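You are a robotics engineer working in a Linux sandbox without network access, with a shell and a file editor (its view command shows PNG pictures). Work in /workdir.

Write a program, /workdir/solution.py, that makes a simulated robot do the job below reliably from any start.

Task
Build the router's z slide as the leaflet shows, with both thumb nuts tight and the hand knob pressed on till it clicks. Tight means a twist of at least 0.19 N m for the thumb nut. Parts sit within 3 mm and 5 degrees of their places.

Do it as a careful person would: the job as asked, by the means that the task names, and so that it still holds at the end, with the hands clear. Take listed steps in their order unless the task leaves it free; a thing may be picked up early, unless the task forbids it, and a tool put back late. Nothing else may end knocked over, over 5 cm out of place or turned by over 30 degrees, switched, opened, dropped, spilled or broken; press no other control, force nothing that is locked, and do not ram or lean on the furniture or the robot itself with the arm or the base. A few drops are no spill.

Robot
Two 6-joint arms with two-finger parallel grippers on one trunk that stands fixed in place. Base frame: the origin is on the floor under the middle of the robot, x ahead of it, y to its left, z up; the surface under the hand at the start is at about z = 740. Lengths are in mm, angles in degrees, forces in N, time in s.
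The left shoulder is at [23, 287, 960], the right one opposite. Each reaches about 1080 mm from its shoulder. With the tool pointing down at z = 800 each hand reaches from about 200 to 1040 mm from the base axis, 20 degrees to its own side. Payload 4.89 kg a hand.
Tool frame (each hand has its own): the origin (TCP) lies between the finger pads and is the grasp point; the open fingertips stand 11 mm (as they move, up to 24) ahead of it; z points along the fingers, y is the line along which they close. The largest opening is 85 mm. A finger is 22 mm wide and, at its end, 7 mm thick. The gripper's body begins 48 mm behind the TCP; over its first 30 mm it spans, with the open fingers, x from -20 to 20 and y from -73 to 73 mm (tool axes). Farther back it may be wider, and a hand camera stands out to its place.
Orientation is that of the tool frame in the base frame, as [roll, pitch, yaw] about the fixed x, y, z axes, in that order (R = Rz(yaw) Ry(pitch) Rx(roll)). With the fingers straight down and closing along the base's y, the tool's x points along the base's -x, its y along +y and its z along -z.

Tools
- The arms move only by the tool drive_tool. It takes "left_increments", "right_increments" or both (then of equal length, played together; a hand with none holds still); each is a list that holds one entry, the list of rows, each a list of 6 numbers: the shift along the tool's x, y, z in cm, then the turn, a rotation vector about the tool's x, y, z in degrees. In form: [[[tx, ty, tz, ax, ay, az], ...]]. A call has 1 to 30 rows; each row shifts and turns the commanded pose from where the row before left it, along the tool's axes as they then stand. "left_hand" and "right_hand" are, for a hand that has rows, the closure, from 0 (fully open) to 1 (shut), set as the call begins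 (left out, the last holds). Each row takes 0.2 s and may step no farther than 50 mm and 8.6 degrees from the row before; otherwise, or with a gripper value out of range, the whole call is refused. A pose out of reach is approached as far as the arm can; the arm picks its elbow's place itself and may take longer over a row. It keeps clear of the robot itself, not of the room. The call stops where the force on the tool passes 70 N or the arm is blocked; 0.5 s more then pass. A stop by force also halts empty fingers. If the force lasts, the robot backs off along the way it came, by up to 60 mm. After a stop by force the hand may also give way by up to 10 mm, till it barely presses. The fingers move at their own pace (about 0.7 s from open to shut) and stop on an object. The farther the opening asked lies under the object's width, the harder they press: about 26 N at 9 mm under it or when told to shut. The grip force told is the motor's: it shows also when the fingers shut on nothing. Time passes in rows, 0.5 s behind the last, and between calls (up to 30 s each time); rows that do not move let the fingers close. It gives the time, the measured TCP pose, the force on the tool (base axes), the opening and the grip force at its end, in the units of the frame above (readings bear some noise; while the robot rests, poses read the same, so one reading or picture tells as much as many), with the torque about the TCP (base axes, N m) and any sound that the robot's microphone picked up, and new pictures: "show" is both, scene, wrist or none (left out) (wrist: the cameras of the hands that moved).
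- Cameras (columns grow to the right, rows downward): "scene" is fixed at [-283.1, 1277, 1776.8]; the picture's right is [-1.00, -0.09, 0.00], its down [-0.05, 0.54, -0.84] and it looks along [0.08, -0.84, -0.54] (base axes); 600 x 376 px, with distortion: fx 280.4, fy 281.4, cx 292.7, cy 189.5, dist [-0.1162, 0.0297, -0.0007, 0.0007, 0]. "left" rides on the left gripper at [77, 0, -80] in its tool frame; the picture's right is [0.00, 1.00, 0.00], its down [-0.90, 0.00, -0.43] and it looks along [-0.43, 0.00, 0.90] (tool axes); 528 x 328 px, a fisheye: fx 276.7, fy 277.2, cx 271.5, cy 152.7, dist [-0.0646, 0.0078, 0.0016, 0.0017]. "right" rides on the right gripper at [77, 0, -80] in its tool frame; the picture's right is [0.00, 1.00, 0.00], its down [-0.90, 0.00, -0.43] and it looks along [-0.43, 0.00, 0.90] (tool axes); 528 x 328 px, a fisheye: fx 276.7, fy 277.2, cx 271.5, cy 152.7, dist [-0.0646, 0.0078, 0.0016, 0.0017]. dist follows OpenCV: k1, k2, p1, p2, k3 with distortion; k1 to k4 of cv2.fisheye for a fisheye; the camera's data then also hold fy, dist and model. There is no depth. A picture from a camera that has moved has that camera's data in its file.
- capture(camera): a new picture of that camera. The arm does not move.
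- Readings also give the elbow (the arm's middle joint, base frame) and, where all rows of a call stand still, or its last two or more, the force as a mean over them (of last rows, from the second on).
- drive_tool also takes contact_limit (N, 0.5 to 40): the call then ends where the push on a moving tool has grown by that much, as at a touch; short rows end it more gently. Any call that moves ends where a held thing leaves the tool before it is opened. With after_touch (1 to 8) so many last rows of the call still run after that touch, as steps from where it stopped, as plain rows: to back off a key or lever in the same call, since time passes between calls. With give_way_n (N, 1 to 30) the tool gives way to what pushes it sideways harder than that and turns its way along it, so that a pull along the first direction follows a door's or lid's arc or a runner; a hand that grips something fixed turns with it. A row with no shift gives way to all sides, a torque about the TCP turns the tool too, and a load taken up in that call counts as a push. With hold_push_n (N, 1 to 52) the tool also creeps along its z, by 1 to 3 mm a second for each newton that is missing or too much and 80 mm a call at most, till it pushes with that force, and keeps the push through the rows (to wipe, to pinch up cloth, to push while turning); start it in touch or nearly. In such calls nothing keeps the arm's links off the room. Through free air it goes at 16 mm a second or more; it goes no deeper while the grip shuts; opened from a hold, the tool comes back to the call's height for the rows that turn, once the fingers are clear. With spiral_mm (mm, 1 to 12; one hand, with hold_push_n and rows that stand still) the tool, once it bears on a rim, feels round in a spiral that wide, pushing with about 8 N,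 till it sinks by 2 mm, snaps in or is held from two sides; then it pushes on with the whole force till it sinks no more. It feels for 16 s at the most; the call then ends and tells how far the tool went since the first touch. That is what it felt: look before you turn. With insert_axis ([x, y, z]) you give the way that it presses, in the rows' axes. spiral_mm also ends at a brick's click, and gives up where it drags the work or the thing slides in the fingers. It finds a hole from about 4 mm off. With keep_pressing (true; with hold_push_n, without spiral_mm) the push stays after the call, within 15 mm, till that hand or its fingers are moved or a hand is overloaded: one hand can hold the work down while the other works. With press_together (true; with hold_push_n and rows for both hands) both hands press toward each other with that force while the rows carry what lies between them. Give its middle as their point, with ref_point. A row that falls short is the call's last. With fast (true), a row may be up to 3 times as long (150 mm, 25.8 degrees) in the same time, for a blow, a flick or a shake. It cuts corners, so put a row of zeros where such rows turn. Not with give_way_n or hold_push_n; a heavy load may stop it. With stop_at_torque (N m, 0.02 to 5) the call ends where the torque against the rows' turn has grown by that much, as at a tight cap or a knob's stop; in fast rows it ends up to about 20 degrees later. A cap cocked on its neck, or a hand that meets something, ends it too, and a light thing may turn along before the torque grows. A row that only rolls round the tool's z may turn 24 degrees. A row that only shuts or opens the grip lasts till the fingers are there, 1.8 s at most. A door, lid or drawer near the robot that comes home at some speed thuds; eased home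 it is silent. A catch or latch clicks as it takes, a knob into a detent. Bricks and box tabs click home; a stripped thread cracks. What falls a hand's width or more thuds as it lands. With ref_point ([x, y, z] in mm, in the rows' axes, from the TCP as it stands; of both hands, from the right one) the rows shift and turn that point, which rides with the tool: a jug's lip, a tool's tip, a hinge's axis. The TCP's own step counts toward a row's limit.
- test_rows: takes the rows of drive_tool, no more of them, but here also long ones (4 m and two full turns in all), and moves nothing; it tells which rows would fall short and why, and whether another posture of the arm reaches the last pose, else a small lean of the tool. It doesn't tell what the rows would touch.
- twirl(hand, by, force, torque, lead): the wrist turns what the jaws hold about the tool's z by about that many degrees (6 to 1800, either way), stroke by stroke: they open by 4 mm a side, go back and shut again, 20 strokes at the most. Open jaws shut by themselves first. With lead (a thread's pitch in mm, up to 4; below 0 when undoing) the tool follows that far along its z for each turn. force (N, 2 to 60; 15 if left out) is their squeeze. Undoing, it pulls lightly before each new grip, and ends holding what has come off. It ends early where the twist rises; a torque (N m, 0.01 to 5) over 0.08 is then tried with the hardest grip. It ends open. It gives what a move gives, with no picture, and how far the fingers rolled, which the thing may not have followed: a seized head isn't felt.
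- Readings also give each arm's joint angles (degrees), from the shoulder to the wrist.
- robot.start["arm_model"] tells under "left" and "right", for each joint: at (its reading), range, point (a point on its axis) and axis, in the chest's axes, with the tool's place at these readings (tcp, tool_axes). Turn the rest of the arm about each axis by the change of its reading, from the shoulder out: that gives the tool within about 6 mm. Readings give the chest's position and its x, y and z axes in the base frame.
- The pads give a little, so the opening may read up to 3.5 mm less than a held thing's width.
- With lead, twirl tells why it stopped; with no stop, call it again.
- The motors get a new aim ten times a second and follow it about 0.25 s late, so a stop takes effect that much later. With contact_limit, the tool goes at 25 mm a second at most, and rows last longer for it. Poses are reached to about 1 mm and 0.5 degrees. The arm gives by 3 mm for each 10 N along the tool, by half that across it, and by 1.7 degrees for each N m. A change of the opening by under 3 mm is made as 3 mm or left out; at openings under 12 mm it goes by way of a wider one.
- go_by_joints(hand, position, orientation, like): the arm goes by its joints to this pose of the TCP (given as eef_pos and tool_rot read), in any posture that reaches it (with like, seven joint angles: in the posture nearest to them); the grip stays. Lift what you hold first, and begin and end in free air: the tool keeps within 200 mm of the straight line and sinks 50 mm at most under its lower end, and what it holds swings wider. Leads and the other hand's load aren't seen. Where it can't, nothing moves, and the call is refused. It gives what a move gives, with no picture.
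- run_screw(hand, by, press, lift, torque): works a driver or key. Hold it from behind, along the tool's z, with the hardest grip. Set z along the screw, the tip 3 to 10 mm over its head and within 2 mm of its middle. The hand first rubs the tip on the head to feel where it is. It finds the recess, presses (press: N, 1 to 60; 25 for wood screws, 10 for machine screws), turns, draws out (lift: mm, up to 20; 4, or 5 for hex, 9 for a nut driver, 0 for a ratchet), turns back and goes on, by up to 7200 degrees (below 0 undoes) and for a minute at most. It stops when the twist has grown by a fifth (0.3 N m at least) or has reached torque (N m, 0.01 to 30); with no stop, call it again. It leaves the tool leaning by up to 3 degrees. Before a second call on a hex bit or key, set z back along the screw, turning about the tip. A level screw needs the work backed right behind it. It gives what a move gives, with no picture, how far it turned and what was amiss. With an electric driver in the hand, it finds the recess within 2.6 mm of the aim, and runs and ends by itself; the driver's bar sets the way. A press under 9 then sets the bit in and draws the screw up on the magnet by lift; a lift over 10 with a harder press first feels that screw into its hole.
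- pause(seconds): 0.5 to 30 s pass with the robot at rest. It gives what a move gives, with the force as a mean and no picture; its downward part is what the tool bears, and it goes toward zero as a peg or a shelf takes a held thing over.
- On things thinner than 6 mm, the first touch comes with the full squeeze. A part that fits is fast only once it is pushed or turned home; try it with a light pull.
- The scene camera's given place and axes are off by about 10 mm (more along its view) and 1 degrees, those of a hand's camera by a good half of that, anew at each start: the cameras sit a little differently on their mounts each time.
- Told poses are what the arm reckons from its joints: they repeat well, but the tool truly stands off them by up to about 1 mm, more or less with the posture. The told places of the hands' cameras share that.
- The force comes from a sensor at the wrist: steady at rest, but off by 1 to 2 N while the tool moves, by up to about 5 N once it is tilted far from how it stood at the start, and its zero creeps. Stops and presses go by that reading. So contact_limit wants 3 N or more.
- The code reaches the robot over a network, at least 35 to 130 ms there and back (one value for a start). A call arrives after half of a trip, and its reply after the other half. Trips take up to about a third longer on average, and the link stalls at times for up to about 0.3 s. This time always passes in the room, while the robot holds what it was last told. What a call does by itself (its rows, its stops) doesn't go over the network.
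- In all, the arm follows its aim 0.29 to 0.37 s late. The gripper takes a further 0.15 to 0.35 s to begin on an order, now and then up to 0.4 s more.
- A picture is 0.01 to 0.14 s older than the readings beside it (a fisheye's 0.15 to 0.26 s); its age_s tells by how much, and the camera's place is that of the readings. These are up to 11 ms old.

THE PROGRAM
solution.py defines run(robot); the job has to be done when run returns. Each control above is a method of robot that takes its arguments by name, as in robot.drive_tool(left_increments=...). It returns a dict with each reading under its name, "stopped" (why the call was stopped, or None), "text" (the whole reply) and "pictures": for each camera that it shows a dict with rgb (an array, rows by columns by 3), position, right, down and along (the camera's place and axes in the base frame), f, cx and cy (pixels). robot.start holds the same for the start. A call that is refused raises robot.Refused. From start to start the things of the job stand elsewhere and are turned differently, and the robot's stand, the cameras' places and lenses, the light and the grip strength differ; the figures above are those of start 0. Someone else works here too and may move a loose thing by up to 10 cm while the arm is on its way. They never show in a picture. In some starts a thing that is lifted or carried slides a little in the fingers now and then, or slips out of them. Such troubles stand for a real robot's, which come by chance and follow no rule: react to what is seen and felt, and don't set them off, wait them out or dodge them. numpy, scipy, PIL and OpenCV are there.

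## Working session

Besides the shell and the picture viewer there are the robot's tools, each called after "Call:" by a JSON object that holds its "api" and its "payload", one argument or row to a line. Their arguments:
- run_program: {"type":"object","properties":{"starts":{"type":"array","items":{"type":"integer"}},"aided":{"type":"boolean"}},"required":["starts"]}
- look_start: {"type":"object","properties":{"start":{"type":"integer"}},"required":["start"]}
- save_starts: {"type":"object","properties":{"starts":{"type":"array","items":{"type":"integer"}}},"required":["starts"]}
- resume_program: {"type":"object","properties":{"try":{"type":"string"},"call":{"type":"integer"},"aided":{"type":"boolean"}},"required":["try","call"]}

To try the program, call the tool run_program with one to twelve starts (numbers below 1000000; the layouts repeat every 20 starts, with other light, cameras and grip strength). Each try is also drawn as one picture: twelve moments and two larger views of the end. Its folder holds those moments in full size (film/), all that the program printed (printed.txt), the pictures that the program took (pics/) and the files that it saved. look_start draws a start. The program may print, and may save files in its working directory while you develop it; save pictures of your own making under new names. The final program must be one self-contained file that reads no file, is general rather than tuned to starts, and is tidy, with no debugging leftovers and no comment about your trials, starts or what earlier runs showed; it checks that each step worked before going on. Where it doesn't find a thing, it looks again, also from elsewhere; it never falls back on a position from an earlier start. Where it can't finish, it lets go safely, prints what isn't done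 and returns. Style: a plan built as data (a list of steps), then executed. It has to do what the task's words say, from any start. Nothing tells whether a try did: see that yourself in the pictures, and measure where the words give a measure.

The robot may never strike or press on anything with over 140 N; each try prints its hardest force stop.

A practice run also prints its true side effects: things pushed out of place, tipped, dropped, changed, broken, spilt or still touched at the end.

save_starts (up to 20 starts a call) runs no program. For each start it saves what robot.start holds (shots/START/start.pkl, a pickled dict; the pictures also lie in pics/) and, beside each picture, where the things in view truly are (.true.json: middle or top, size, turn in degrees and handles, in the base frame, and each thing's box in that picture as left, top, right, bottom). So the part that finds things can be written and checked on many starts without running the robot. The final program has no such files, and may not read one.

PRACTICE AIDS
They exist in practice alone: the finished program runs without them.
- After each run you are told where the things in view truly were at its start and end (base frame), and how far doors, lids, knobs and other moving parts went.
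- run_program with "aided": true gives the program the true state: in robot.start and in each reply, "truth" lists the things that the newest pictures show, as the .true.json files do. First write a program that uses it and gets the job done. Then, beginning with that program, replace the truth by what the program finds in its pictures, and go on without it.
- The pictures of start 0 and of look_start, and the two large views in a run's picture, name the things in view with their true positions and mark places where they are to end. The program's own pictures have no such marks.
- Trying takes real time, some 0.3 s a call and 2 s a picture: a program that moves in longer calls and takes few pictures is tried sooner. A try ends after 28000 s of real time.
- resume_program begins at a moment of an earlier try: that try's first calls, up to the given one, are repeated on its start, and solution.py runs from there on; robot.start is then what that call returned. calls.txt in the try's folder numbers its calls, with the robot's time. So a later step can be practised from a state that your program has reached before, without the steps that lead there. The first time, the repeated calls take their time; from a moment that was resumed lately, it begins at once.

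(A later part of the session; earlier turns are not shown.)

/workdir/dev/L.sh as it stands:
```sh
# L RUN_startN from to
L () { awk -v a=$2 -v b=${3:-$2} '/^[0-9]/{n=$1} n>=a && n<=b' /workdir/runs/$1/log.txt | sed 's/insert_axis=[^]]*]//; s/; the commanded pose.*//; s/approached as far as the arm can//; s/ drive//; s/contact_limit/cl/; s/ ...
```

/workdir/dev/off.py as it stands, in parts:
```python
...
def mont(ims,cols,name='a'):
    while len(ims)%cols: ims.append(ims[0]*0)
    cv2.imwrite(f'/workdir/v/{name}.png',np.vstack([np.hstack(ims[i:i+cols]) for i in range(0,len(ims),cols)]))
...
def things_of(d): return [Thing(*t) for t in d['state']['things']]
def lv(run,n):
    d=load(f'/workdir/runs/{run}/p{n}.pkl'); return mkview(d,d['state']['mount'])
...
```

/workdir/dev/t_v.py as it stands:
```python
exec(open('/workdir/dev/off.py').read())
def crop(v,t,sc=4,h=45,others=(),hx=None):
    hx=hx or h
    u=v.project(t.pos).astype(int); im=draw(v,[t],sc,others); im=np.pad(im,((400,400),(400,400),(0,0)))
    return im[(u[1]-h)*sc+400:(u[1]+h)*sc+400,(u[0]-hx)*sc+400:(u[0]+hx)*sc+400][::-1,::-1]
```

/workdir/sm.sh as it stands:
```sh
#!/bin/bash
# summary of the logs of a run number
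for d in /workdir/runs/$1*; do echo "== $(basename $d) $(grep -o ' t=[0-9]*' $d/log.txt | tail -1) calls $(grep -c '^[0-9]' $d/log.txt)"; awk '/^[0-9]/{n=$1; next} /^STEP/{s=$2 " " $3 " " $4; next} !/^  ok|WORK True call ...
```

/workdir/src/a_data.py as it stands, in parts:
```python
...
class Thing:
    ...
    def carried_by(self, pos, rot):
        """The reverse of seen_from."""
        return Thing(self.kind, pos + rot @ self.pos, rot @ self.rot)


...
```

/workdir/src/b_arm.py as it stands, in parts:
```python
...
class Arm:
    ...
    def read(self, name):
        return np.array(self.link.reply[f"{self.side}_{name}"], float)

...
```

Call:
{"api": "run_program", "payload": {
  "starts": [25,26,27,29,32,33,34,35,36,37,38,39],
  "aided": true
}}

```text
start 25: the program ran to its end; ended at 1840 s after 646 calls; force stops 0; side effects: none; picture: runs/022_start25/film.png
truly, at the start (base frame, mm): ball bearing middle [730.0, -160.0, 760.0], turned -90.0 degrees; guide rod middle [795.0, 270.0, 809.0], turned -90.0 degrees; flanged bush middle [632.0, -165.0, 750.0], turned -108.0 degrees; ball bearing middle [778.0, -192.0, 752.0], turned -99.0 degrees; guide rod middle [795.0, 160.0, 809.0], turned -90.0 degrees; rubber buffer middle [706.0, -345.0, 745.0], turned 102.0 degrees; flanged bush middle [838.0, -75.0, 757.0], turned -135.0 degrees; carriage middle [597.0, 193.0, 754.0], turned -82.0 degrees; lead screw middle [795.0, 215.0, 816.0], turned -90.0 degrees; top bridge middle [616.0, 22.0, 747.0], turned 179.0 degrees; spacer middle [613.0, -132.0, 745.0], turned 70.0 degrees; thumb nut middle [674.0, 112.0, 748.0], turned 11.0 degrees; thumb nut middle [539.0, -72.0, 748.0], turned -86.0 degrees; hand knob middle [709.0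, 177.0, 750.0], turned -32.0 degrees
truly, at the end (base frame, mm): guide rod middle [745.0, 34.0, 817.0], turned -165.0 degrees; flanged bush middle [745.0, 34.0, 803.0], turned -82.0 degrees; ball bearing middle [745.0, 0.0, 878.0], turned -101.0 degrees; guide rod middle [745.0, -34.0, 817.0], turned 165.0 degrees; flanged bush middle [745.0, -34.0, 803.0], turned -75.0 degrees; carriage middle [745.0, 0.0, 798.0], turned -90.0 degrees; lead screw middle [745.0, 0.0, 837.0], turned -90.0 degrees; top bridge middle [746.0, 1.0, 873.0], turned 90.0 degrees; spacer middle [745.0, 1.0, 887.0], turned 70.0 degrees; thumb nut middle [745.0, -62.0, 887.0], turned -21.0 degrees; thumb nut middle [745.0, 62.0, 887.0], turned -119.0 degrees; hand knob middle [745.0, 0.0, 902.0], turned -33.0 degrees; flat box right lid wing middle [618.0, 664.0, 741.0], turned to 0.0 degrees (shut 90.0, open 0.0); flat box lid flap middle [720.0, 570.0, 741.0], turned to 0.0 degrees (shut 90.0, open 0.0); flat box right back ear middle [608.0, 770.0, 741.0], turned to 0.0 degrees (shut 90.0, open 0.0)
truly, parts that move: flat box right lid wing turns from 90 (shut) to 0 (open) degrees: 0 at the start, 0 to 0 on the way, 0 at the end; flat box lid flap turns from 90 (shut) to 0 (open) degrees: 0 at the start, 0 to 0 on the way, 0 at the end; flat box right back ear turns from 90 (shut) to 0 (open) degrees: 0 at the start, 0 to 0 on the way, 0 at the end; flat box lid turns from 90 (shut) to 0 (open) degrees: 0 at the start, 0 to 0 on the way, 0 at the end

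start 26: the program ran to its end; ended at 1818 s after 572 calls; force stops 0; side effects: none; picture: runs/022_start26/film.png
truly, at the start (base frame, mm): ball bearing middle [593.0, -106.0, 752.0], turned -85.0 degrees; guide rod middle [645.0, 370.0, 809.0], turned -90.0 degrees; rubber buffer middle [481.0, 185.0, 745.0], turned 121.0 degrees; flanged bush middle [485.0, -190.0, 757.0], turned -150.0 degrees; ball bearing middle [640.0, -60.0, 760.0], turned -90.0 degrees; guide rod middle [645.0, 260.0, 809.0], turned -90.0 degrees; rubber buffer middle [705.0, 191.0, 745.0], turned -148.0 degrees; flanged bush middle [442.0, -13.0, 757.0], turned -132.0 degrees; carriage middle [691.0, 85.0, 754.0], turned -139.0 degrees; lead screw middle [645.0, 315.0, 816.0], turned -90.0 degrees; top bridge middle [556.0, 447.0, 747.0], turned 166.0 degrees; spacer middle [697.0, -46.0, 745.0], turned 37.0 degrees; thumb nut middle [481.0, -242.0, 748.0], turned -167.0 degrees; thumb nut middle [621.0, -236.0, 748.0], turned -32.0 degrees; hand knob middle [442.0, 50.0, 750.0], turned -79.0 degrees; slide leaflet middle [858.0, 195.0, 873.0], turned -92.0 degrees
truly, at the end (base frame, mm): ball bearing middle [595.0, 100.0, 878.0], turned -88.0 degrees; guide rod middle [595.0, 134.0, 817.0], turned -164.0 degrees; rubber buffer middle [595.0, 66.0, 779.0], turned 64.0 degrees; flanged bush middle [595.0, 134.0, 803.0], turned 118.0 degrees; guide rod middle [595.0, 66.0, 817.0], turned -165.0 degrees; flanged bush middle [595.0, 66.0, 803.0], turned 149.0 degrees; carriage middle [595.0, 100.0, 798.0], turned -91.0 degrees; lead screw middle [595.0, 100.0, 837.0], turned -90.0 degrees; top bridge middle [595.0, 100.0, 873.0], turned 90.0 degrees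; spacer middle [595.0, 100.0, 887.0], turned 38.0 degrees; thumb nut middle [595.0, 162.0, 887.0], turned 159.0 degrees; thumb nut middle [595.0, 38.0, 887.0], turned -69.0 degrees; hand knob middle [595.0, 100.0, 902.0], turned -78.0 degrees; motor terminal middle [570.0, -649.0, 761.0], turned -90.0 degrees; flat box lid flap middle [570.0, 670.0, 741.0], turned to 0.0 degrees (shut 90.0, open 0.0); motor terminal middle [570.0, -695.0, 761.0], turned -90.0 degrees
truly, parts that move: flat box lid flap turns from 90 (shut) to 0 (open) degrees: 0 at the start, 0 to 0 on the way, 0 at the end; flat box lid turns from 90 (shut) to 0 (open) degrees: 0 at the start, 0 to 0 on the way, 0 at the end; flat box right lid wing turns from 90 (shut) to 0 (open) degrees: 0 at the start, 0 to 0 on the way, 0 at the end; flat box left lid wing turns from 90 (shut) to 0 (open) degrees: 0 at the start, 0 to 0 on the way, 0 at the end

start 27: the program ran to its end; ended at 1673 s after 571 calls; force stops 0; side effects: none; picture: runs/022_start27/film.png
truly, at the start (base frame, mm): ball bearing middle [732.0, -99.0, 752.0], turned -79.0 degrees; guide rod middle [745.0, 370.0, 809.0], turned -90.0 degrees; rubber buffer middle [476.0, -37.0, 745.0], turned -12.0 degrees; flanged bush middle [823.0, 16.0, 757.0], turned 179.0 degrees; ball bearing middle [688.0, -110.0, 755.0], turned -83.0 degrees; guide rod middle [745.0, 260.0, 809.0], turned -90.0 degrees; rubber buffer middle [594.0, -241.0, 745.0], turned 141.0 degrees; flanged bush middle [760.0, 43.0, 757.0], turned -35.0 degrees; carriage middle [843.0, 376.0, 754.0], turned -37.0 degrees; lead screw middle [745.0, 315.0, 816.0], turned -90.0 degrees; top bridge middle [560.0, 31.0, 747.0], turned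 107.0 degrees; spacer middle [781.0, -15.0, 745.0], turned 168.0 degrees; thumb nut middle [645.0, 224.0, 748.0], turned -173.0 degrees; thumb nut middle [524.0, -175.0, 748.0], turned 19.0 degrees; hand knob middle [519.0, -95.0, 750.0], turned -128.0 degrees
truly, at the end (base frame, mm): guide rod middle [695.0, 134.0, 817.0], turned -167.0 degrees; rubber buffer middle [695.0, 66.0, 779.0], turned -112.0 degrees; flanged bush middle [695.0, 134.0, 803.0], turned 104.0 degrees; ball bearing middle [695.0, 100.0, 878.0], turned -82.0 degrees; guide rod middle [695.0, 66.0, 817.0], turned -159.0 degrees; flanged bush middle [695.0, 66.0, 803.0], turned -79.0 degrees; carriage middle [695.0, 101.0, 798.0], turned -90.0 degrees; lead screw middle [695.0, 100.0, 837.0], turned -90.0 degrees; top bridge middle [695.0, 100.0, 873.0], turned 89.0 degrees; spacer middle [695.0, 100.0, 887.0], turned 168.0 degrees; thumb nut middle [695.0, 38.0, 887.0], turned 149.0 degrees; thumb nut middle [695.0, 162.0, 887.0], turned -15.0 degrees; hand knob middle [695.0, 100.0, 902.0], turned -128.0 degrees; motor terminal middle [670.0, -649.0, 761.0], turned -90.0 degrees; motor terminal middle [670.0, -695.0, 761.0], turned -90.0 degrees; flat box lid flap middle [670.0, 670.0, 741.0], turned to 0.0 degrees (shut 90.0, open 0.0)
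truly, parts that move: flat box lid flap turns from 90 (shut) to 0 (open) degrees: 0 at the start, 0 to 0 on the way, 0 at the end; flat box right lid wing turns from 90 (shut) to 0 (open) degrees: 0 at the start, 0 to 0 on the way, 0 at the end

start 29: the program ran to its end; ended at 1766 s after 626 calls; force stops 0; side effects: none; picture: runs/022_start29/film.png
truly, at the start (base frame, mm): ball bearing middle [732.0, -76.0, 756.0], turned -86.0 degrees; guide rod middle [795.0, 370.0, 809.0], turned -90.0 degrees; rubber buffer middle [688.0, -163.0, 745.0], turned -130.0 degrees; flanged bush middle [885.0, -220.0, 757.0], turned 54.0 degrees; ball bearing middle [790.0, -60.0, 760.0], turned -90.0 degrees; guide rod middle [795.0, 260.0, 809.0], turned -90.0 degrees; rubber buffer middle [867.0, 40.0, 745.0], turned 49.0 degrees; flanged bush middle [614.0, -14.0, 757.0], turned 24.0 degrees; carriage middle [639.0, 461.0, 754.0], turned -170.0 degrees; lead screw middle [795.0, 315.0, 816.0], turned -90.0 degrees; top bridge middle [620.0, 96.0, 747.0], turned -120.0 degrees; spacer middle [569.0, -91.0, 745.0], turned 60.0 degrees; thumb nut middle [808.0, -14.0, 748.0], turned -49.0 degrees; thumb nut middle [712.0, -225.0, 748.0], turned -16.0 degrees; hand knob middle [523.0, 83.0, 750.0], turned 89.0 degrees
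truly, at the end (base frame, mm): ball bearing middle [745.0, 100.0, 878.0], turned -83.0 degrees; guide rod middle [745.0, 134.0, 817.0], turned -157.0 degrees; flanged bush middle [745.0, 134.0, 803.0], turned -21.0 degrees; guide rod middle [745.0, 66.0, 817.0], turned -158.0 degrees; rubber buffer middle [745.0, 66.0, 779.0], turned -45.0 degrees; flanged bush middle [745.0, 66.0, 803.0], turned -51.0 degrees; carriage middle [745.0, 100.0, 798.0], turned -90.0 degrees; lead screw middle [745.0, 100.0, 837.0], turned -90.0 degrees; top bridge middle [745.0, 100.0, 873.0], turned -90.0 degrees; spacer middle [745.0, 100.0, 887.0], turned 67.0 degrees; thumb nut middle [745.0, 38.0, 887.0], turned -81.0 degrees; thumb nut middle [745.0, 162.0, 887.0], turned -130.0 degrees; hand knob middle [745.0, 100.0, 902.0], turned 88.0 degrees; motor terminal middle [720.0, -649.0, 761.0], turned -90.0 degrees
truly, parts that move: flat box lid flap turns from 90 (shut) to 0 (open) degrees: 0 at the start, 0 to 0 on the way, 0 at the end; flat box right lid wing turns from 90 (shut) to 0 (open) degrees: 0 at the start, 0 to 0 on the way, 0 at the end

start 32: the program did not end by itself; ended at 82 s after 43 calls; force stops 0; side effects: none; picture: runs/022_start32/film.png
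truly, at the start (base frame, mm): ball bearing middle [582.0, -198.0, 752.0], turned -86.0 degrees; guide rod middle [645.0, 270.0, 809.0], turned -90.0 degrees; rubber buffer middle [763.0, -78.0, 745.0], turned -88.0 degrees; flanged bush middle [678.0, 64.0, 757.0], turned 40.0 degrees; ball bearing middle [630.0, -196.0, 752.0], turned -81.0 degrees; guide rod middle [645.0, 160.0, 809.0], turned -90.0 degrees; rubber buffer middle [494.0, -142.0, 745.0], turned -121.0 degrees; flanged bush middle [821.0, -295.0, 757.0], turned -161.0 degrees; carriage middle [425.0, 304.0, 754.0], turned 72.0 degrees; lead screw middle [645.0, 215.0, 816.0], turned -90.0 degrees; top bridge middle [573.0, 380.0, 747.0], turned 41.0 degrees; spacer middle [468.0, 12.0, 745.0], turned 116.0 degrees; thumb nut middle [391.0, 68.0, 748.0], turned 133.0 degrees; thumb nut middle [387.0, -242.0, 748.0], turned 52.0 degrees; hand knob middle [514.0, 109.0, 750.0], turned -120.0 degrees
truly, at the end (base frame, mm): ball bearing middle [582.0, -198.0, 752.0], turned -86.0 degrees; guide rod middle [645.0, 270.0, 809.0], turned -90.0 degrees; rubber buffer middle [763.0, -78.0, 745.0], turned -88.0 degrees; flanged bush middle [678.0, 64.0, 757.0], turned 40.0 degrees; ball bearing middle [630.0, -196.0, 752.0], turned -81.0 degrees; guide rod middle [645.0, 160.0, 809.0], turned -90.0 degrees; rubber buffer middle [494.0, -142.0, 745.0], turned -121.0 degrees; flanged bush middle [821.0, -295.0, 757.0], turned -161.0 degrees; carriage middle [425.0, 304.0, 754.0], turned 72.0 degrees; lead screw middle [645.0, 215.0, 816.0], turned -90.0 degrees; top bridge middle [573.0, 380.0, 747.0], turned 41.0 degrees; spacer middle [468.0, 12.0, 745.0], turned 116.0 degrees; thumb nut middle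 [391.0, 68.0, 748.0], turned 133.0 degrees; thumb nut middle [387.0, -242.0, 748.0], turned 52.0 degrees; hand knob middle [514.0, 109.0, 750.0], turned -120.0 degrees; slide leaflet middle [909.0, 3.0, 873.0], turned -84.0 degrees
truly, parts that move: flat box lid flap turns from 90 (shut) to 0 (open) degrees: 0 at the start, 0 to 0 on the way, 0 at the end

start 33: the program ran to its end; ended at 2770 s after 1316 calls; force stops 0; side effects: none; picture: runs/022_start33/film.png
truly, at the start (base frame, mm): ball bearing middle [764.0, -207.0, 752.0], turned -76.0 degrees; guide rod middle [795.0, 270.0, 809.0], turned -90.0 degrees; rubber buffer middle [602.0, 73.0, 745.0], turned -154.0 degrees; flanged bush middle [872.0, -256.0, 757.0], turned -12.0 degrees; ball bearing middle [790.0, -160.0, 760.0], turned -90.0 degrees; guide rod middle [795.0, 160.0, 809.0], turned -90.0 degrees; rubber buffer middle [653.0, -97.0, 745.0], turned -72.0 degrees; flanged bush middle [642.0, -216.0, 757.0], turned -21.0 degrees; carriage middle [910.0, 273.0, 754.0], turned 145.0 degrees; lead screw middle [795.0, 215.0, 816.0], turned -90.0 degrees; top bridge middle [646.0, 225.0, 747.0], turned 79.0 degrees; spacer middle [846.0, -212.0, 745.0], turned -160.0 degrees; thumb nut middle [670.0, -40.0, 748.0], turned 121.0 degrees; thumb nut middle [878.0, 34.0, 748.0], turned 136.0 degrees; hand knob middle [667.0, -268.0, 750.0], turned 86.0 degrees
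truly, at the end (base frame, mm): ball bearing middle [764.0, -207.0, 752.0], turned -76.0 degrees; guide rod middle [745.0, 34.0, 817.0], turned -168.0 degrees; rubber buffer middle [730.0, -9.0, 780.0], turned 130.0 degrees; flanged bush middle [872.0, -256.0, 757.0], turned -12.0 degrees; ball bearing middle [745.0, 0.0, 773.0], turned -106.0 degrees; guide rod middle [745.0, -34.0, 817.0], turned -9.0 degrees; rubber buffer middle [754.0, -43.0, 784.0], turned -160.0 degrees; flanged bush middle [642.0, -216.0, 757.0], turned -21.0 degrees; carriage middle [910.0, 273.0, 754.0], turned 145.0 degrees; lead screw middle [795.0, 215.0, 816.0], turned -90.0 degrees; top bridge middle [646.0, 225.0, 747.0], turned 79.0 degrees; spacer middle [846.0, -212.0, 745.0], turned -160.0 degrees; thumb nut middle [546.0, -39.0, 748.0], turned 121.0 degrees; thumb nut middle [878.0, 34.0, 748.0], turned 136.0 degrees; hand knob middle [667.0, -268.0, 750.0], turned 86.0 degrees; flat box right lid wing middle [618.0, 664.0, 741.0], turned to 0.0 degrees (shut 90.0, open 0.0)
truly, parts that move: flat box right lid wing turns from 90 (shut) to 0 (open) degrees: 0 at the start, 0 to 0 on the way, 0 at the end; flat box lid flap turns from 90 (shut) to 0 (open) degrees: 0 at the start, 0 to 0 on the way, 0 at the end; flat box left lid wing turns from 90 (shut) to 0 (open) degrees: 0 at the start, 0 to 0 on the way, 0 at the end; flat box lid turns from 90 (shut) to 0 (open) degrees: 0 at the start, 0 to 0 on the way, 0 at the end; flat box left back ear turns from 90 (shut) to 0 (open) degrees: 0 at the start, 0 to 0 on the way, 0 at the end; flat box back wall turns from 90 (shut) to 0 (open) degrees: -0 at the start, -0 to -0 on the way, -0 at the end; flat box right back ear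 turns from 90 (shut) to 0 (open) degrees: 0 at the start, 0 to 0 on the way, 0 at the end; flat box left side turns from 90 (shut) to 0 (open) degrees: 0 at the start, 0 to 0 on the way, 0 at the end

start 34: the program ran to its end; ended at 1757 s after 632 calls; force stops 0; side effects: none; picture: runs/022_start34/film.png
truly, at the start (base frame, mm): ball bearing middle [701.0, -99.0, 752.0], turned -82.0 degrees; guide rod middle [745.0, 370.0, 809.0], turned -90.0 degrees; rubber buffer middle [594.0, 22.0, 745.0], turned 80.0 degrees; flanged bush middle [855.0, -63.0, 757.0], turned 49.0 degrees; ball bearing middle [704.0, -57.0, 752.0], turned -84.0 degrees; guide rod middle [745.0, 260.0, 809.0], turned -90.0 degrees; rubber buffer middle [775.0, -2.0, 745.0], turned 92.0 degrees; flanged bush middle [589.0, -26.0, 757.0], turned -17.0 degrees; carriage middle [509.0, 252.0, 754.0], turned -120.0 degrees; lead screw middle [745.0, 315.0, 816.0], turned -90.0 degrees; top bridge middle [638.0, 273.0, 747.0], turned 96.0 degrees; spacer middle [525.0, -47.0, 745.0], turned -29.0 degrees; thumb nut middle [588.0, -234.0, 748.0], turned 116.0 degrees; thumb nut middle [492.0, 167.0, 748.0], turned 103.0 degrees; hand knob middle [521.0, -180.0, 750.0], turned -44.0 degrees; slide leaflet middle [952.0, 215.0, 873.0], turned -77.0 degrees
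truly, at the end (base frame, mm): ball bearing middle [694.0, 100.0, 878.0], turned -83.0 degrees; guide rod middle [695.0, 134.0, 817.0], turned -22.0 degrees; rubber buffer middle [695.0, 66.0, 779.0], turned 50.0 degrees; flanged bush middle [695.0, 134.0, 803.0], turned -27.0 degrees; guide rod middle [695.0, 66.0, 817.0], turned -157.0 degrees; flanged bush middle [695.0, 66.0, 803.0], turned -93.0 degrees; carriage middle [694.0, 100.0, 798.0], turned -90.0 degrees; lead screw middle [695.0, 100.0, 837.0], turned -89.0 degrees; top bridge middle [694.0, 100.0, 873.0], turned 90.0 degrees; spacer middle [695.0, 100.0, 887.0], turned -28.0 degrees; thumb nut middle [695.0, 162.0, 887.0], turned 75.0 degrees; thumb nut middle [695.0, 38.0, 887.0], turned 71.0 degrees; hand knob middle [695.0, 100.0, 902.0], turned -44.0 degrees; motor terminal middle [670.0, -649.0, 761.0], turned -90.0 degrees; motor terminal middle [670.0, -695.0, 761.0], turned -90.0 degrees; flat box lid flap middle [670.0, 670.0, 741.0], turned to 0.0 degrees (shut 90.0, open 0.0)
truly, parts that move: flat box lid flap turns from 90 (shut) to 0 (open) degrees: 0 at the start, 0 to 0 on the way, 0 at the end; flat box right lid wing turns from 90 (shut) to 0 (open) degrees: 0 at the start, 0 to 0 on the way, 0 at the end

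start 35: the program ran to its end; ended at 2048 s after 748 calls; force stops 0; side effects: none; picture: runs/022_start35/film.png
truly, at the start (base frame, mm): ball bearing middle [775.0, -103.0, 752.0], turned -80.0 degrees; guide rod middle [795.0, 370.0, 809.0], turned -90.0 degrees; rubber buffer middle [585.0, -101.0, 745.0], turned 166.0 degrees; flanged bush middle [632.0, 110.0, 757.0], turned 9.0 degrees; ball bearing middle [734.0, -103.0, 754.0], turned -104.0 degrees; guide rod middle [795.0, 260.0, 809.0], turned -90.0 degrees; rubber buffer middle [766.0, -247.0, 745.0], turned -7.0 degrees; flanged bush middle [636.0, 28.0, 757.0], turned -72.0 degrees; carriage middle [661.0, 327.0, 754.0], turned 72.0 degrees; lead screw middle [795.0, 315.0, 816.0], turned -90.0 degrees; top bridge middle [601.0, 213.0, 747.0], turned 177.0 degrees; spacer middle [562.0, -21.0, 745.0], turned -156.0 degrees; thumb nut middle [806.0, 164.0, 748.0], turned 159.0 degrees; thumb nut middle [751.0, -14.0, 748.0], turned -33.0 degrees; hand knob middle [573.0, 104.0, 750.0], turned -14.0 degrees
truly, at the end (base frame, mm): ball bearing middle [745.0, 100.0, 878.0], turned -81.0 degrees; guide rod middle [745.0, 134.0, 817.0], turned -19.0 degrees; flanged bush middle [745.0, 66.0, 803.0], turned -73.0 degrees; guide rod middle [745.0, 66.0, 817.0], turned -155.0 degrees; flanged bush middle [745.0, 134.0, 803.0], turned -155.0 degrees; carriage middle [745.0, 99.0, 798.0], turned 90.0 degrees; lead screw middle [745.0, 100.0, 837.0], turned -90.0 degrees; top bridge middle [745.0, 99.0, 873.0], turned 90.0 degrees; spacer middle [745.0, 100.0, 887.0], turned -158.0 degrees; thumb nut middle [745.0, 38.0, 887.0], turned 126.0 degrees; thumb nut middle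 [745.0, 162.0, 887.0], turned -157.0 degrees; hand knob middle [745.0, 100.0, 902.0], turned -13.0 degrees; motor terminal middle [720.0, -649.0, 761.0], turned -90.0 degrees
truly, parts that move: flat box lid flap turns from 90 (shut) to 0 (open) degrees: 0 at the start, 0 to 0 on the way, 0 at the end; flat box right lid wing turns from 90 (shut) to 0 (open) degrees: 0 at the start, 0 to 0 on the way, 0 at the end; flat box left lid wing turns from 90 (shut) to 0 (open) degrees: 0 at the start, 0 to 0 on the way, 0 at the end; flat box lid turns from 90 (shut) to 0 (open) degrees: 0 at the start, 0 to 0 on the way, 0 at the end

start 36: the program ran to its end; ended at 1576 s after 562 calls; force stops 0; side effects: none; picture: runs/022_start36/film.png
truly, at the start (base frame, mm): ball bearing middle [737.0, -205.0, 754.0], turned -75.0 degrees; guide rod middle [745.0, 270.0, 809.0], turned -90.0 degrees; rubber buffer middle [463.0, -142.0, 745.0], turned 12.0 degrees; flanged bush middle [528.0, -145.0, 757.0], turned 173.0 degrees; ball bearing middle [697.0, -162.0, 755.0], turned -91.0 degrees; guide rod middle [745.0, 160.0, 809.0], turned -90.0 degrees; rubber buffer middle [808.0, -133.0, 745.0], turned 134.0 degrees; flanged bush middle [572.0, -194.0, 757.0], turned -58.0 degrees; carriage middle [560.0, -12.0, 754.0], turned -102.0 degrees; lead screw middle [745.0, 215.0, 816.0], turned -90.0 degrees; top bridge middle [826.0, 173.0, 747.0], turned 99.0 degrees; spacer middle [807.0, -89.0, 745.0], turned -46.0 degrees; thumb nut middle [816.0, -31.0, 748.0], turned -133.0 degrees; thumb nut middle [607.0, -138.0, 748.0], turned 175.0 degrees; hand knob middle [522.0, -235.0, 750.0], turned 179.0 degrees
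truly, at the end (base frame, mm): ball bearing middle [695.0, -1.0, 878.0], turned -77.0 degrees; guide rod middle [695.0, 34.0, 817.0], turned -157.0 degrees; flanged bush middle [695.0, -34.0, 803.0], turned 97.0 degrees; guide rod middle [695.0, -34.0, 817.0], turned -157.0 degrees; flanged bush middle [695.0, 34.0, 803.0], turned 24.0 degrees; carriage middle [695.0, 0.0, 798.0], turned -90.0 degrees; lead screw middle [695.0, 0.0, 837.0], turned -90.0 degrees; top bridge middle [695.0, -1.0, 873.0], turned 90.0 degrees; spacer middle [695.0, 0.0, 887.0], turned -46.0 degrees; thumb nut middle [695.0, -62.0, 887.0], turned -166.0 degrees; thumb nut middle [695.0, 62.0, 887.0], turned 141.0 degrees; hand knob middle [695.0, 0.0, 902.0], turned 179.0 degrees; flat box lid flap middle [670.0, 570.0, 741.0], turned to 0.0 degrees (shut 90.0, open 0.0); flat box lid middle [670.0, 667.0, 741.0], turned to 0.0 degrees (shut 90.0, open 0.0)
truly, parts that move: flat box right lid wing turns from 90 (shut) to 0 (open) degrees: 0 at the start, 0 to 0 on the way, 0 at the end; flat box lid flap turns from 90 (shut) to 0 (open) degrees: 0 at the start, 0 to 0 on the way, 0 at the end; flat box lid turns from 90 (shut) to 0 (open) degrees: 0 at the start, 0 to 0 on the way, 0 at the end; flat box right back ear turns from 90 (shut) to 0 (open) degrees: 0 at the start, 0 to 0 on the way, 0 at the end

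start 37: the program ran to its end; ended at 1966 s after 664 calls; force stops 0; side effects: none; picture: runs/022_start37/film.png
truly, at the start (base frame, mm): ball bearing middle [699.0, -117.0, 752.0], turned -97.0 degrees; guide rod middle [745.0, 320.0, 809.0], turned -90.0 degrees; rubber buffer middle [807.0, -228.0, 745.0], turned 54.0 degrees; flanged bush middle [535.0, -147.0, 757.0], turned 71.0 degrees; ball bearing middle [740.0, -110.0, 760.0], turned -90.0 degrees; guide rod middle [745.0, 210.0, 809.0], turned -90.0 degrees; rubber buffer middle [579.0, 114.0, 745.0], turned -135.0 degrees; flanged bush middle [630.0, 28.0, 757.0], turned 64.0 degrees; carriage middle [869.0, 233.0, 754.0], turned 28.0 degrees; lead screw middle [745.0, 265.0, 816.0], turned -90.0 degrees; top bridge middle [597.0, 205.0, 747.0], turned -17.0 degrees; spacer middle [775.0, -55.0, 745.0], turned -178.0 degrees; thumb nut middle [534.0, 84.0, 748.0], turned -5.0 degrees; thumb nut middle [775.0, -11.0, 748.0], turned 119.0 degrees; hand knob middle [508.0, 22.0, 750.0], turned -65.0 degrees
truly, at the end (base frame, mm): ball bearing middle [695.0, 50.0, 878.0], turned -96.0 degrees; guide rod middle [695.0, 84.0, 817.0], turned -165.0 degrees; flanged bush middle [695.0, 84.0, 803.0], turned -3.0 degrees; guide rod middle [695.0, 16.0, 817.0], turned -158.0 degrees; rubber buffer middle [695.0, 16.0, 779.0], turned 121.0 degrees; flanged bush middle [695.0, 16.0, 803.0], turned 117.0 degrees; carriage middle [695.0, 50.0, 798.0], turned 90.0 degrees; lead screw middle [695.0, 50.0, 837.0], turned -90.0 degrees; top bridge middle [695.0, 49.0, 873.0], turned -90.0 degrees; spacer middle [695.0, 50.0, 887.0], turned -177.0 degrees; thumb nut middle [695.0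, 112.0, 887.0], turned -38.0 degrees; thumb nut middle [695.0, -12.0, 887.0], turned 84.0 degrees; hand knob middle [695.0, 50.0, 902.0], turned -65.0 degrees; flat box right lid wing middle [568.0, 714.0, 741.0], turned to 0.0 degrees (shut 90.0, open 0.0); flat box lid flap middle [670.0, 620.0, 741.0], turned to 0.0 degrees (shut 90.0, open 0.0); motor terminal middle [670.0, -699.0, 761.0], turned -90.0 degrees
truly, parts that move: flat box right lid wing turns from 90 (shut) to 0 (open) degrees: 0 at the start, 0 to 0 on the way, 0 at the end; flat box lid flap turns from 90 (shut) to 0 (open) degrees: 0 at the start, 0 to 0 on the way, 0 at the end; flat box left lid wing turns from 90 (shut) to 0 (open) degrees: 0 at the start, 0 to 0 on the way, 0 at the end; flat box lid turns from 90 (shut) to 0 (open) degrees: 0 at the start, 0 to 0 on the way, 0 at the end; flat box left back ear turns from 90 (shut) to 0 (open) degrees: 0 at the start, 0 to 0 on the way, 0 at the end

start 38: the program ran to its end; ended at 1732 s after 609 calls; force stops 0; side effects: none; picture: runs/022_start38/film.png
truly, at the start (base frame, mm): ball bearing middle [782.0, -187.0, 752.0], turned -89.0 degrees; guide rod middle [845.0, 270.0, 809.0], turned -90.0 degrees; rubber buffer middle [737.0, -144.0, 745.0], turned 96.0 degrees; flanged bush middle [692.0, -145.0, 757.0], turned -37.0 degrees; ball bearing middle [830.0, -179.0, 752.0], turned -86.0 degrees; guide rod middle [845.0, 160.0, 809.0], turned -90.0 degrees; rubber buffer middle [648.0, -71.0, 745.0], turned -80.0 degrees; flanged bush middle [913.0, -171.0, 757.0], turned 79.0 degrees; carriage middle [641.0, 217.0, 754.0], turned -94.0 degrees; lead screw middle [845.0, 215.0, 816.0], turned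 -90.0 degrees; top bridge middle [742.0, 142.0, 747.0], turned 66.0 degrees; spacer middle [1010.0, -296.0, 745.0], turned 76.0 degrees; thumb nut middle [723.0, -325.0, 748.0], turned -86.0 degrees; thumb nut middle [902.0, -249.0, 748.0], turned -6.0 degrees; hand knob middle [687.0, -257.0, 750.0], turned -72.0 degrees
truly, at the end (base frame, mm): ball bearing middle [795.0, 0.0, 878.0], turned -90.0 degrees; guide rod middle [795.0, 34.0, 817.0], turned -158.0 degrees; flanged bush middle [795.0, -34.0, 803.0], turned -128.0 degrees; guide rod middle [795.0, -34.0, 817.0], turned -157.0 degrees; flanged bush middle [795.0, 34.0, 803.0], turned -12.0 degrees; carriage middle [795.0, 0.0, 798.0], turned -90.0 degrees; lead screw middle [795.0, 0.0, 837.0], turned -90.0 degrees; top bridge middle [795.0, -1.0, 873.0], turned 90.0 degrees; spacer middle [795.0, 0.0, 887.0], turned 50.0 degrees; thumb nut middle [795.0, 62.0, 887.0], turned -120.0 degrees; thumb nut middle [795.0, -62.0, 887.0], turned -32.0 degrees; hand knob middle [795.0, 0.0, 902.0], turned -72.0 degrees; flat box right lid wing middle [668.0, 664.0, 741.0], turned to 0.0 degrees (shut 90.0, open 0.0)
truly, parts that move: flat box right lid wing turns from 90 (shut) to 0 (open) degrees: 0 at the start, 0 to 0 on the way, 0 at the end; flat box lid flap turns from 90 (shut) to 0 (open) degrees: 0 at the start, 0 to 0 on the way, 0 at the end

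start 39: the program ran to its end; ended at 1700 s after 613 calls; force stops 0; side effects: none; picture: runs/022_start39/film.png
truly, at the start (base frame, mm): ball bearing middle [738.0, -148.0, 752.0], turned -96.0 degrees; guide rod middle [795.0, 320.0, 809.0], turned -90.0 degrees; rubber buffer middle [586.0, -118.0, 745.0], turned -79.0 degrees; flanged bush middle [555.0, -293.0, 757.0], turned -160.0 degrees; ball bearing middle [783.0, -156.0, 754.0], turned -73.0 degrees; guide rod middle [795.0, 210.0, 809.0], turned -90.0 degrees; rubber buffer middle [752.0, -67.0, 745.0], turned -60.0 degrees; flanged bush middle [599.0, -171.0, 757.0], turned -83.0 degrees; carriage middle [857.0, 96.0, 754.0], turned 94.0 degrees; lead screw middle [795.0, 265.0, 816.0], turned -90.0 degrees; top bridge middle [637.0, 348.0, 747.0], turned -32.0 degrees; spacer middle [603.0, 138.0, 745.0], turned 34.0 degrees; thumb nut middle [828.0, 11.0, 748.0], turned 10.0 degrees; thumb nut middle [664.0, -173.0, 748.0], turned -137.0 degrees; hand knob middle [688.0, 164.0, 750.0], turned -141.0 degrees
truly, at the end (base frame, mm): guide rod middle [745.0, 84.0, 817.0], turned -158.0 degrees; flanged bush middle [745.0, 84.0, 803.0], turned 123.0 degrees; ball bearing middle [745.0, 50.0, 878.0], turned -75.0 degrees; guide rod middle [745.0, 16.0, 817.0], turned -157.0 degrees; flanged bush middle [745.0, 16.0, 803.0], turned -158.0 degrees; carriage middle [745.0, 50.0, 798.0], turned 90.0 degrees; lead screw middle [745.0, 50.0, 837.0], turned -90.0 degrees; top bridge middle [745.0, 50.0, 873.0], turned -90.0 degrees; spacer middle [745.0, 50.0, 887.0], turned 34.0 degrees; thumb nut middle [745.0, -12.0, 887.0], turned -84.0 degrees; thumb nut middle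 [745.0, 112.0, 887.0], turned -172.0 degrees; hand knob middle [745.0, 50.0, 902.0], turned -141.0 degrees; flat box right lid wing middle [618.0, 714.0, 741.0], turned to 0.0 degrees (shut 90.0, open 0.0); flat box lid flap middle [720.0, 620.0, 741.0], turned to 0.0 degrees (shut 90.0, open 0.0)
truly, parts that move: flat box right lid wing turns from 90 (shut) to 0 (open) degrees: 0 at the start, 0 to 0 on the way, 0 at the end; flat box lid flap turns from 90 (shut) to 0 (open) degrees: 0 at the start, 0 to 0 on the way, 0 at the end; flat box left lid wing turns from 90 (shut) to 0 (open) degrees: 0 at the start, 0 to 0 on the way, 0 at the end; flat box lid turns from 90 (shut) to 0 (open) degrees: 0 at the start, 0 to 0 on the way, 0 at the end
```

```bash
cd /workdir; ./sm.sh 022 130 14 | grep -v "EXAM 0.[34].*screw\|SEAT 0.00"; cat runs/022_start32/printed.txt | tail -5; tail -4 runs/022_start32/log.txt | cut -c1-250
```

```text
== 022_start25  t=1840 calls 646
96 [first guide rod] first guide rod: stopped in row 18 (left hand): the held thing left the tool
108 SEAT 0.15 dz 16.9 None
185 [second guide rod] HELD [3.8 0.7 1.8] m 0.57 rod [745.1 39.5 857.8] T1/0 err [ 0.1 1.5 -2.2]
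345 [second bush ] MOVE right pick [ 646 -191 763 -63 -56] a 0 w 22.0 place [546 160 790 0 27] cost 15
646 [hand knob ] The z slide is built.
== 022_start26  t=1818 calls 572
170 [first buffer ] HELD [ 2. 0. -1.8] m 0.34 buffer [594.6 68.2 897.8] T1/0 err [-0.4 1.2 0.8]
202 [second buffer ] HELD [-2.2 -0.1 -0.9] m 0.41 buffer [594.2 130.2 898. ] T3/3 err [ 0.2 -1.8 0. ]
572 [hand knob ] The z slide is built.
== 022_start27  t=1672 calls 571
171 [first buffer ] HELD [ 2.7 0.2 -0.1] m 0.34 buffer [697.2 69.5 897.3] T3/0 err [0.2 0.5 0.3]
493 [second thumb nut] PRESS nut 2.2
571 [hand knob ] The z slide is built.
== 022_start29  t=1766 calls 626
99 [first guide rod] HELD [-0.7 -0.2 2.8] m 0.57 rod [744.5 64.3 856.8] T0/0 err [ 0.5 -1.7 -3.2]
472 [second thumb nut] MOVE right pick [ 712 -225 768 82 0] a 0 w 26.0 place [585 200 768 0 0] cost 9
537 [spacer ] EXAM 0.00 spacer [568.6 -90.9 745. ] T0/0 err [30.6 40.1 0. ]
626 [hand knob ] The z slide is built.
== 022_start32  t=81 calls 43
== 022_start33  t=2769 calls 1316
43 MOVE right pick [667 -40 769 0 8] a 0 w 26.0 place [582 0 769 0 8] cost 10
52 MOVE right pick [670 -40 768 0 0] a 0 w 26.0 place [545 -40 768 0 0] cost 8
191 [first buffer ] HELD [ 2.8 0. -2.8] m 0.31 buffer [743.7 -30.6 899.5] T2/1 err [-0.3 2.4 2.5]
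198 WORK False calls 6 left 20.4
209 SEAT 0.12 dz 99.0 None
209 first buffer: the buffer is not seen in its place
220 SEAT 0.13 dz 96.8 None
267 WORK True calls 6 left -41.9
278 first buffer: the buffer is not seen in its place
315 EXAM 0.00 buffer [1044.4 355.3 750. ] T90/90 err [290.4 397.3 -34. ]
324 EXAM 0.00 buffer [1061.7 358.6 750. ] T90/90 err [307.7 400.6 -34. ]
333 EXAM 0.00 buffer [1027.7 351.2 750. ] T90/90 err [273.7 393.2 -34. ]
== 022_start34  t=1756 calls 632
169 [first buffer ] HELD [-4.5 0.3 2.1] m 0.33 buffer [694.3 70.4 894.8] T0/1 err [ 0.3 3.4 -2.2]
171 first buffer: stopped in row 10 (left hand): the held thing left the tool
497 [first thumb nut] HELD [-2.2 0.3 1.5] m 0.74 nut [695.7 37.4 912. ] T0/1 err [ 0.7 0.4 -2. ]
632 [hand knob ] The z slide is built.
== 022_start35  t=2047 calls 748
43 MOVE right pick [750 -21 770 90 16] a 0 w 26.0 place [587 240 770 0 16] cost 18
53 MOVE right pick [749 -18 769 90 8] a 0 w 26.0 place [ 540 -200 769 0 8] cost 16
66 NO MOVE
78 MOVE left pick [814 165 770 0 -24] a 0 w 26.0 place [ 633 -180 770 0 -24] cost 15
251 [second buffer ] second buffer: stopped in row 9 (right hand): the held thing left the tool
288 EXAM 0.00 buffer [1000. -258.1 750. ] T90/0 err [237. -64.1 -3. ]
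296 EXAM 0.00 buffer [1023.8 -259.7 750. ] T90/0 err [260.8 -65.7 -3. ]
337 HELD [ 1.4 0.2 -2.3] m 0.32 buffer [743.8 134.5 899.3] T2/1 err [-0.2 1.5 1.3]
369 [carriage ] HELD [-1.7 1. 1.6] m 0.61 carriage [742.1 103.4 904.4] T1/0 err [-0.9 1.4 -1.6]
495 [top bridge ] top bridge: stopped in row 7 (left hand): the held thing left the tool
504 SEAT 0.12 dz 38.8 None
660 [second thumb nut] HELD [-2.2 0.4 1.7] m 0.72 nut [744.6 162.5 912.5] T1/1 err [-0.4 0.5 -1.5]
== 022_start36  t=1575 calls 562
301 [second bush ] HELD [-2.3 1.3 1.1] m 0.60 bush [691.9 35.2 907.6] T0/0 err [-1.1 0.2 -1.4]
562 [hand knob ] The z slide is built.
== 022_start37  t=1966 calls 664
189 [second buffer ] EXAM 0.00 buffer [ 806.3 -228.9 745. ] T0/0 err [41.3 70.1 -0. ]
200 EXAM 0.00 buffer [887.6 484.2 750. ] T90/0 err [192.6 468.2 -29. ]
229 EXAM 0.00 buffer [ 928.4 -327.1 750. ] T90/0 err [163.4 -28.1 5. ]
245 second buffer: stopped in row 3 (right hand): the held thing left the tool
409 [second bush ] PRESS bush 2.2
551 [first thumb nut] PRESS nut 1.9
664 [hand knob ] The z slide is built.
== 022_start38  t=1731 calls 609
281 [first bush ] PRESS bush 1.9
517 [spacer ] spacer: the jaws do not hold the spacer
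609 [hand knob ] The z slide is built.
== 022_start39  t=1700 calls 613
134 [second guide rod] HELD [ 3. 0.9 -1.6] m 0.58 rod [745. 87.8 861.5] T0/0 err [-1. 1.8 1.5]
166 [first buffer ] first buffer: stopped in row 4 (right hand): the held thing left the tool
613 [hand knob ] The z slide is built.
41 r drive hand=0.0 d=[-8.2,-12.2,-0.5] n=13 -> t=80.4 p=[590.5,-7.3,927.7] r=[-180.0,-3.5,-119.8] f=[0.0,0.5,-0.1] w=85.3 g=0.0 
42 r drive d=[-1.3,0.1,23.1] n=3 -> t=81.8 p=[590.3,-7.3,904.8] r=[180.0,-3.5,-119.9] f=[0.2,0.4,0.3] w=85.3 g=0.1 
43 r PIC look_at look_round calibrate
  ok CAL right [-5.6 -1.6 -9.7  0.4 -0.1  0.1] base [595.1   0.4 740. ] q 0.77
```

```bash
cd /workdir; ls runs/022_start32; cat runs/022_start32/printed.txt; tail -3 runs/022_start32/calls.txt | cut -c1-200; for d in runs/022*; do grep -A1 "^43 " $d/calls.txt | cut -c1-60 | tr '\n' ' '; echo; done; free -m; ls -la --time-style=full-iso runs/022_start32/log.txt runs/022_start2?/log.txt | cut -c24-; dmesg 2>/dev/null | tail -5
```

```text
calls.txt
film
film.png
log.txt
p11.pkl
p13.pkl
p15.pkl
p18.pkl
p21.pkl
p24.pkl
p28.pkl
p3.pkl
p30.pkl
p32.pkl
p34.pkl
p37.pkl
p40.pkl
p43.pkl
p6.pkl
p9.pkl
pics
printed.txt
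solution.py
41 80.4 s drive_tool
42 81.8 s drive_tool
43 81.8 s capture
43 84.4 s capture 44 116.8 s drive_tool 
43 82.2 s capture 44 84.6 s drive_tool 
43 84.9 s capture 44 117.7 s drive_tool 
43 82.6 s capture 44 112.9 s drive_tool 
43 81.8 s capture 
43 82.1 s capture 44 113.8 s drive_tool 
43 81.3 s capture 44 113.6 s drive_tool 
43 84.8 s capture 44 115.7 s drive_tool 
43 81.7 s capture 44 114.2 s drive_tool 
43 85.4 s capture 44 87.8 s drive_tool 
43 84.0 s capture 44 113.2 s drive_tool 
43 81.3 s capture 44 114.0 s drive_tool 
               total        used        free      shared  buff/cache   available
Mem:            3984         360        3446          13         413        3624
Swap:              0           0           0
t 87120 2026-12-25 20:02:33.430629540 +0000 runs/022_start25/log.txt
t 78182 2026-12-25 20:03:23.797491102 +0000 runs/022_start26/log.txt
t 79389 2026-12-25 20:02:32.855335568 +0000 runs/022_start27/log.txt
t 84596 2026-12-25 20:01:42.258214448 +0000 runs/022_start29/log.txt
t  4136 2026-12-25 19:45:56.077446911 +0000 runs/022_start32/log.txt
```

```bash
cd /workdir; source dev/L.sh; W=200 L 022_start33 186 222 | grep -v "hand=0.0\|PIC"; cat dev/t_held.py
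```

```text
186 r d=[-36,96,-152] t=419.6 p=[744,-33,932] r=[-179,-0,105] f=[-0,-0,-0] w=17.9 g=4.2 [buffer [745,-33,912] -148/1] 
187 r d=[-0,0,14] t=420.9 p=[744,-33,917] r=[-179,-0,105] f=[0,0,0] w=17.9 g=4.1 [buffer [744,-33,897] -148/1] 
191 l d=[390,96,-168] t=431.4 p=[418,469,1019] r=[-179,0,179] f=[0,0,0] w=84.8 g=0.0 
  HELD [ 2.8  0.  -2] m 0.31 buffer [743.7 -30.6 899] T2/1 err [-0.3  2.4  2]
192 r d=[-2,0,11] t=432.7 p=[745,-36,905] r=[-179,-0,105] f=[0,-0,0] w=17.9 g=4.1 [buffer [745,-36,885] -148/1] 
193 r cl=6.0 d=[-0,0,41] t=435.2 p=[745,-36,897] r=[-179,0,105] f=[0,0,-0] w=19.2 g=7.2 [buffer [746,-37,879] -152/33] row 9 (right hand): TOUCH
194 r hold_push_n=10 spiral_mm=5  d=[0,0,0] t=452.6 p=[750,-39,895] r=[179,0,105] f=[-1,2,6] w=19.2 g=8.6 [buffer [751,-40,878] -152/35] the right tool went since the first touch: [4,-2,-0]
195 r cl=6.0 d=[0,-0,41] t=454.1 p=[750,-39,893] r=[-179,0,105] f=[-1,0,0] w=19.2 g=7.9 [buffer [750,-39,878] -152/35] row 4 (right hand): TOUCH
196 r hold_push_n=10 spiral_mm=5  d=[0,0,0] t=471.4 p=[752,-43,891] r=[-180,-0,105] f=[-2,3,7] w=19.6 g=7.7 [buffer [752,-41,878] -150/41] the right tool went since the first touch: [1,-3,-2]
197 r cl=6.0 d=[-0,0,41] t=472.8 p=[751,-43,890] r=[-179,-0,105] f=[-2,1,0] w=19.2 g=7.8 [buffer [751,-41,878] -150/42] row 4 (right hand): TOUCH
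198 r hold_push_n=10 spiral_mm=5  d=[0,0,0] t=484.9 p=[750,-32,888] r=[-179,0,104] f=[-5,-7,6] w=19.2 g=6.7 [buffer [750,-31,877] -153/43] the right tool went since the first touch: [-1,10,-1]
  WORK False calls 6 left 20.4
199 r hand=0.68 d=[0,0,0] t=487.1 p=[750,-33,889] r=[-179,0,104] f=[0,-0,-0] w=26.8 g=0.0 [buffer [748,-37,878] -154/40] 
200 r d=[-0,-0,-41] t=488.7 p=[751,-30,926] r=[179,0,104] f=[0,-0,-0] w=26.8 g=0.1 [buffer [746,-38,878] -155/41] 
202 r d=[18,-0,50] t=495.5 p=[705,-47,869] r=[179,19,-160] f=[0,0,0] w=85.2 g=0.0 [rod [745,-34,817] -11/0] 
205 r d=[1,-0,3] t=499.4 p=[698,-15,866] r=[-180,24,160] f=[0,0,0] w=85.2 g=0.0 [rod [745,-34,817] -11/0] 
207 r d=[-13,-0,-30] t=501.2 p=[698,-16,899] r=[-180,24,160] f=[0,0,-0] w=85.2 g=0.0 [buffer [746,-38,878] -155/41] 
  SEAT 0.12 dz 99.0 None
first buffer: the buffer is not seen in its place
210 r d=[-2,0,-29] t=504.9 p=[716,-33,929] r=[179,4,179] f=[0,-0,-0] w=85.2 g=0.1 [buffer [746,-38,878] -155/41] 
211 r d=[295,-436,-102] t=510.9 p=[419,-468,1019] r=[179,0,-179] f=[0,-0,-0] w=85.2 g=0.2 
213 r d=[19,-0,55] t=518.5 p=[705,-47,870] r=[-179,19,-160] f=[0,0,0] w=85.2 g=0.0 [rod [745,-34,817] -11/0] 
216 r d=[1,-0,3] t=522.5 p=[698,-16,866] r=[-180,24,160] f=[0,0,0] w=85.2 g=0.2 [rod [745,-34,817] -11/0] 
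218 r d=[-13,-0,-30] t=524.3 p=[698,-16,899] r=[-180,24,160] f=[0,0,0] w=85.2 g=0.1 [buffer [746,-38,878] -155/41] 
  SEAT 0.13 dz 96.8 None
221 r d=[-2,-0,-29] t=528.0 p=[715,-33,930] r=[179,4,179] f=[0,0,-0] w=85.2 g=0.0 [buffer [746,-38,878] -155/41] 
exec(open('/workdir/dev/t_v.py').read())
import sys
rng=np.random.default_rng(1); ob=best_of; last={}
def best_of(s):
    last['m']=r=ob(s); return r
for run,n,own,beside,held,others,T in held_sets(sys.argv[1:]):
    tool=own.tool[1]; t=held.carried_by(*own.tool); x,e=nearest(T,t)
    if abs(e[2])<3: held.pos[2]+=e[2]*(held.kind=='rod')
    t=held.carried_by(*own.tool); t0=time.time()
    r=in_jaws(held,own,beside,others); m=last['m']; dt=time.time()-t0
    low=lambda a,b:(a.at([0,0,-a.half_height])-b.at([0,0,-b.half_height]))
    s=f"{run[-1]} {n} {held.kind:8s} res {low(r,held)[[0,2]].round(1)} free {(low(m.thing,t)@tool).round(1)} m {m.merit:.2f} T{m.thing.tilt:.1f} {dt:.1f}s |"
    for k in range(3):
        long=held.kind in('rod','screw','carriage','bridge'); pad=np.array([0,0,12.])
        d=[(rng.uniform(-7,7),0,0),(0,rng.uniform(2,20 if held.kind in('rod','screw') else 6),0),(rng.uniform(-5,5),rng.uniform(0,5),rng.uniform(-10,10) if long else 0)][k]
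        h=held.seen_from(pad+[d[0],0,d[1]],Rotation.from_euler('y',d[2],degrees=True).as_matrix()).carried_by(pad,np.eye(3))
        q=in_jaws(h,own,beside,others); er=low(q,r)[[0,2]]
        s+=' ok' if np.abs(er).max()<1.5 else f" BAD{np.round(d).astype(int)}->{er.round(1)}"
    print(s)
```

```bash
cd /workdir/dev; cat > t_buf.py <<'E'
exec(open('/workdir/dev/t_v.py').read())
import glob,os
def sets(kind,pat=('02[012]*','019*')):
    fn=f'/tmp/held_{kind}.pkl'
    R=[os.path.basename(r) for p in pat for r in sorted(glob.glob('/workdir/runs/'+p))]
    out=[]
    for run in R:
        if not os.path.exists(f'/workdir/runs/{run}/log.txt'): continue
        prev=None; lines=open(f'/workdir/runs/{run}/log.txt').read().split('\n'); ns=[]
        for l in lines:
            m=re.match(r'(\d+) . PIC (.*)',l)
            if m: ns=ns+[int(m[1])] if 'check_held' in m[2] else []
            if 'HELD' in l and ns:
                if f' {kind} [' in l: out.append((run,ns))
                ns=[]
    return out
def getset(run,ns):
    v=lv(run,ns[-1]); d=v.d; A=d['state']['arms']; beside=[]; T=d['truth'] or []
    for n in ns[:-1]:
        p=lv(run,n); p.eye=p.eye+A[d['side']]['base']-A[p.d['side']]['base']; beside.append(p); T=T+(p.d['truth'] or [])
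    return v,beside,Thing(*d['state']['held']),v.arm.fingers+things_of(d),T
if __name__=='__main__':
    S=sets('buffer'); print(len(S)); ims=[]
    for run,ns in [s for s in S if (s[0][2:],s[1][-1]) in (('2_start33',190),('2_start34',168),('2_start26',201),('2_start27',170),('1_start5',168),('2_start35',336))]:
        v,b,h,o,T=getset(run,ns); t=h.carried_by(*v.tool)
        ims+=[crop(v,t,3,45,o),crop(b[0],t,5,27,o)]
    mont(ims,4)
E
python3 t_buf.py
```

```text
51
```

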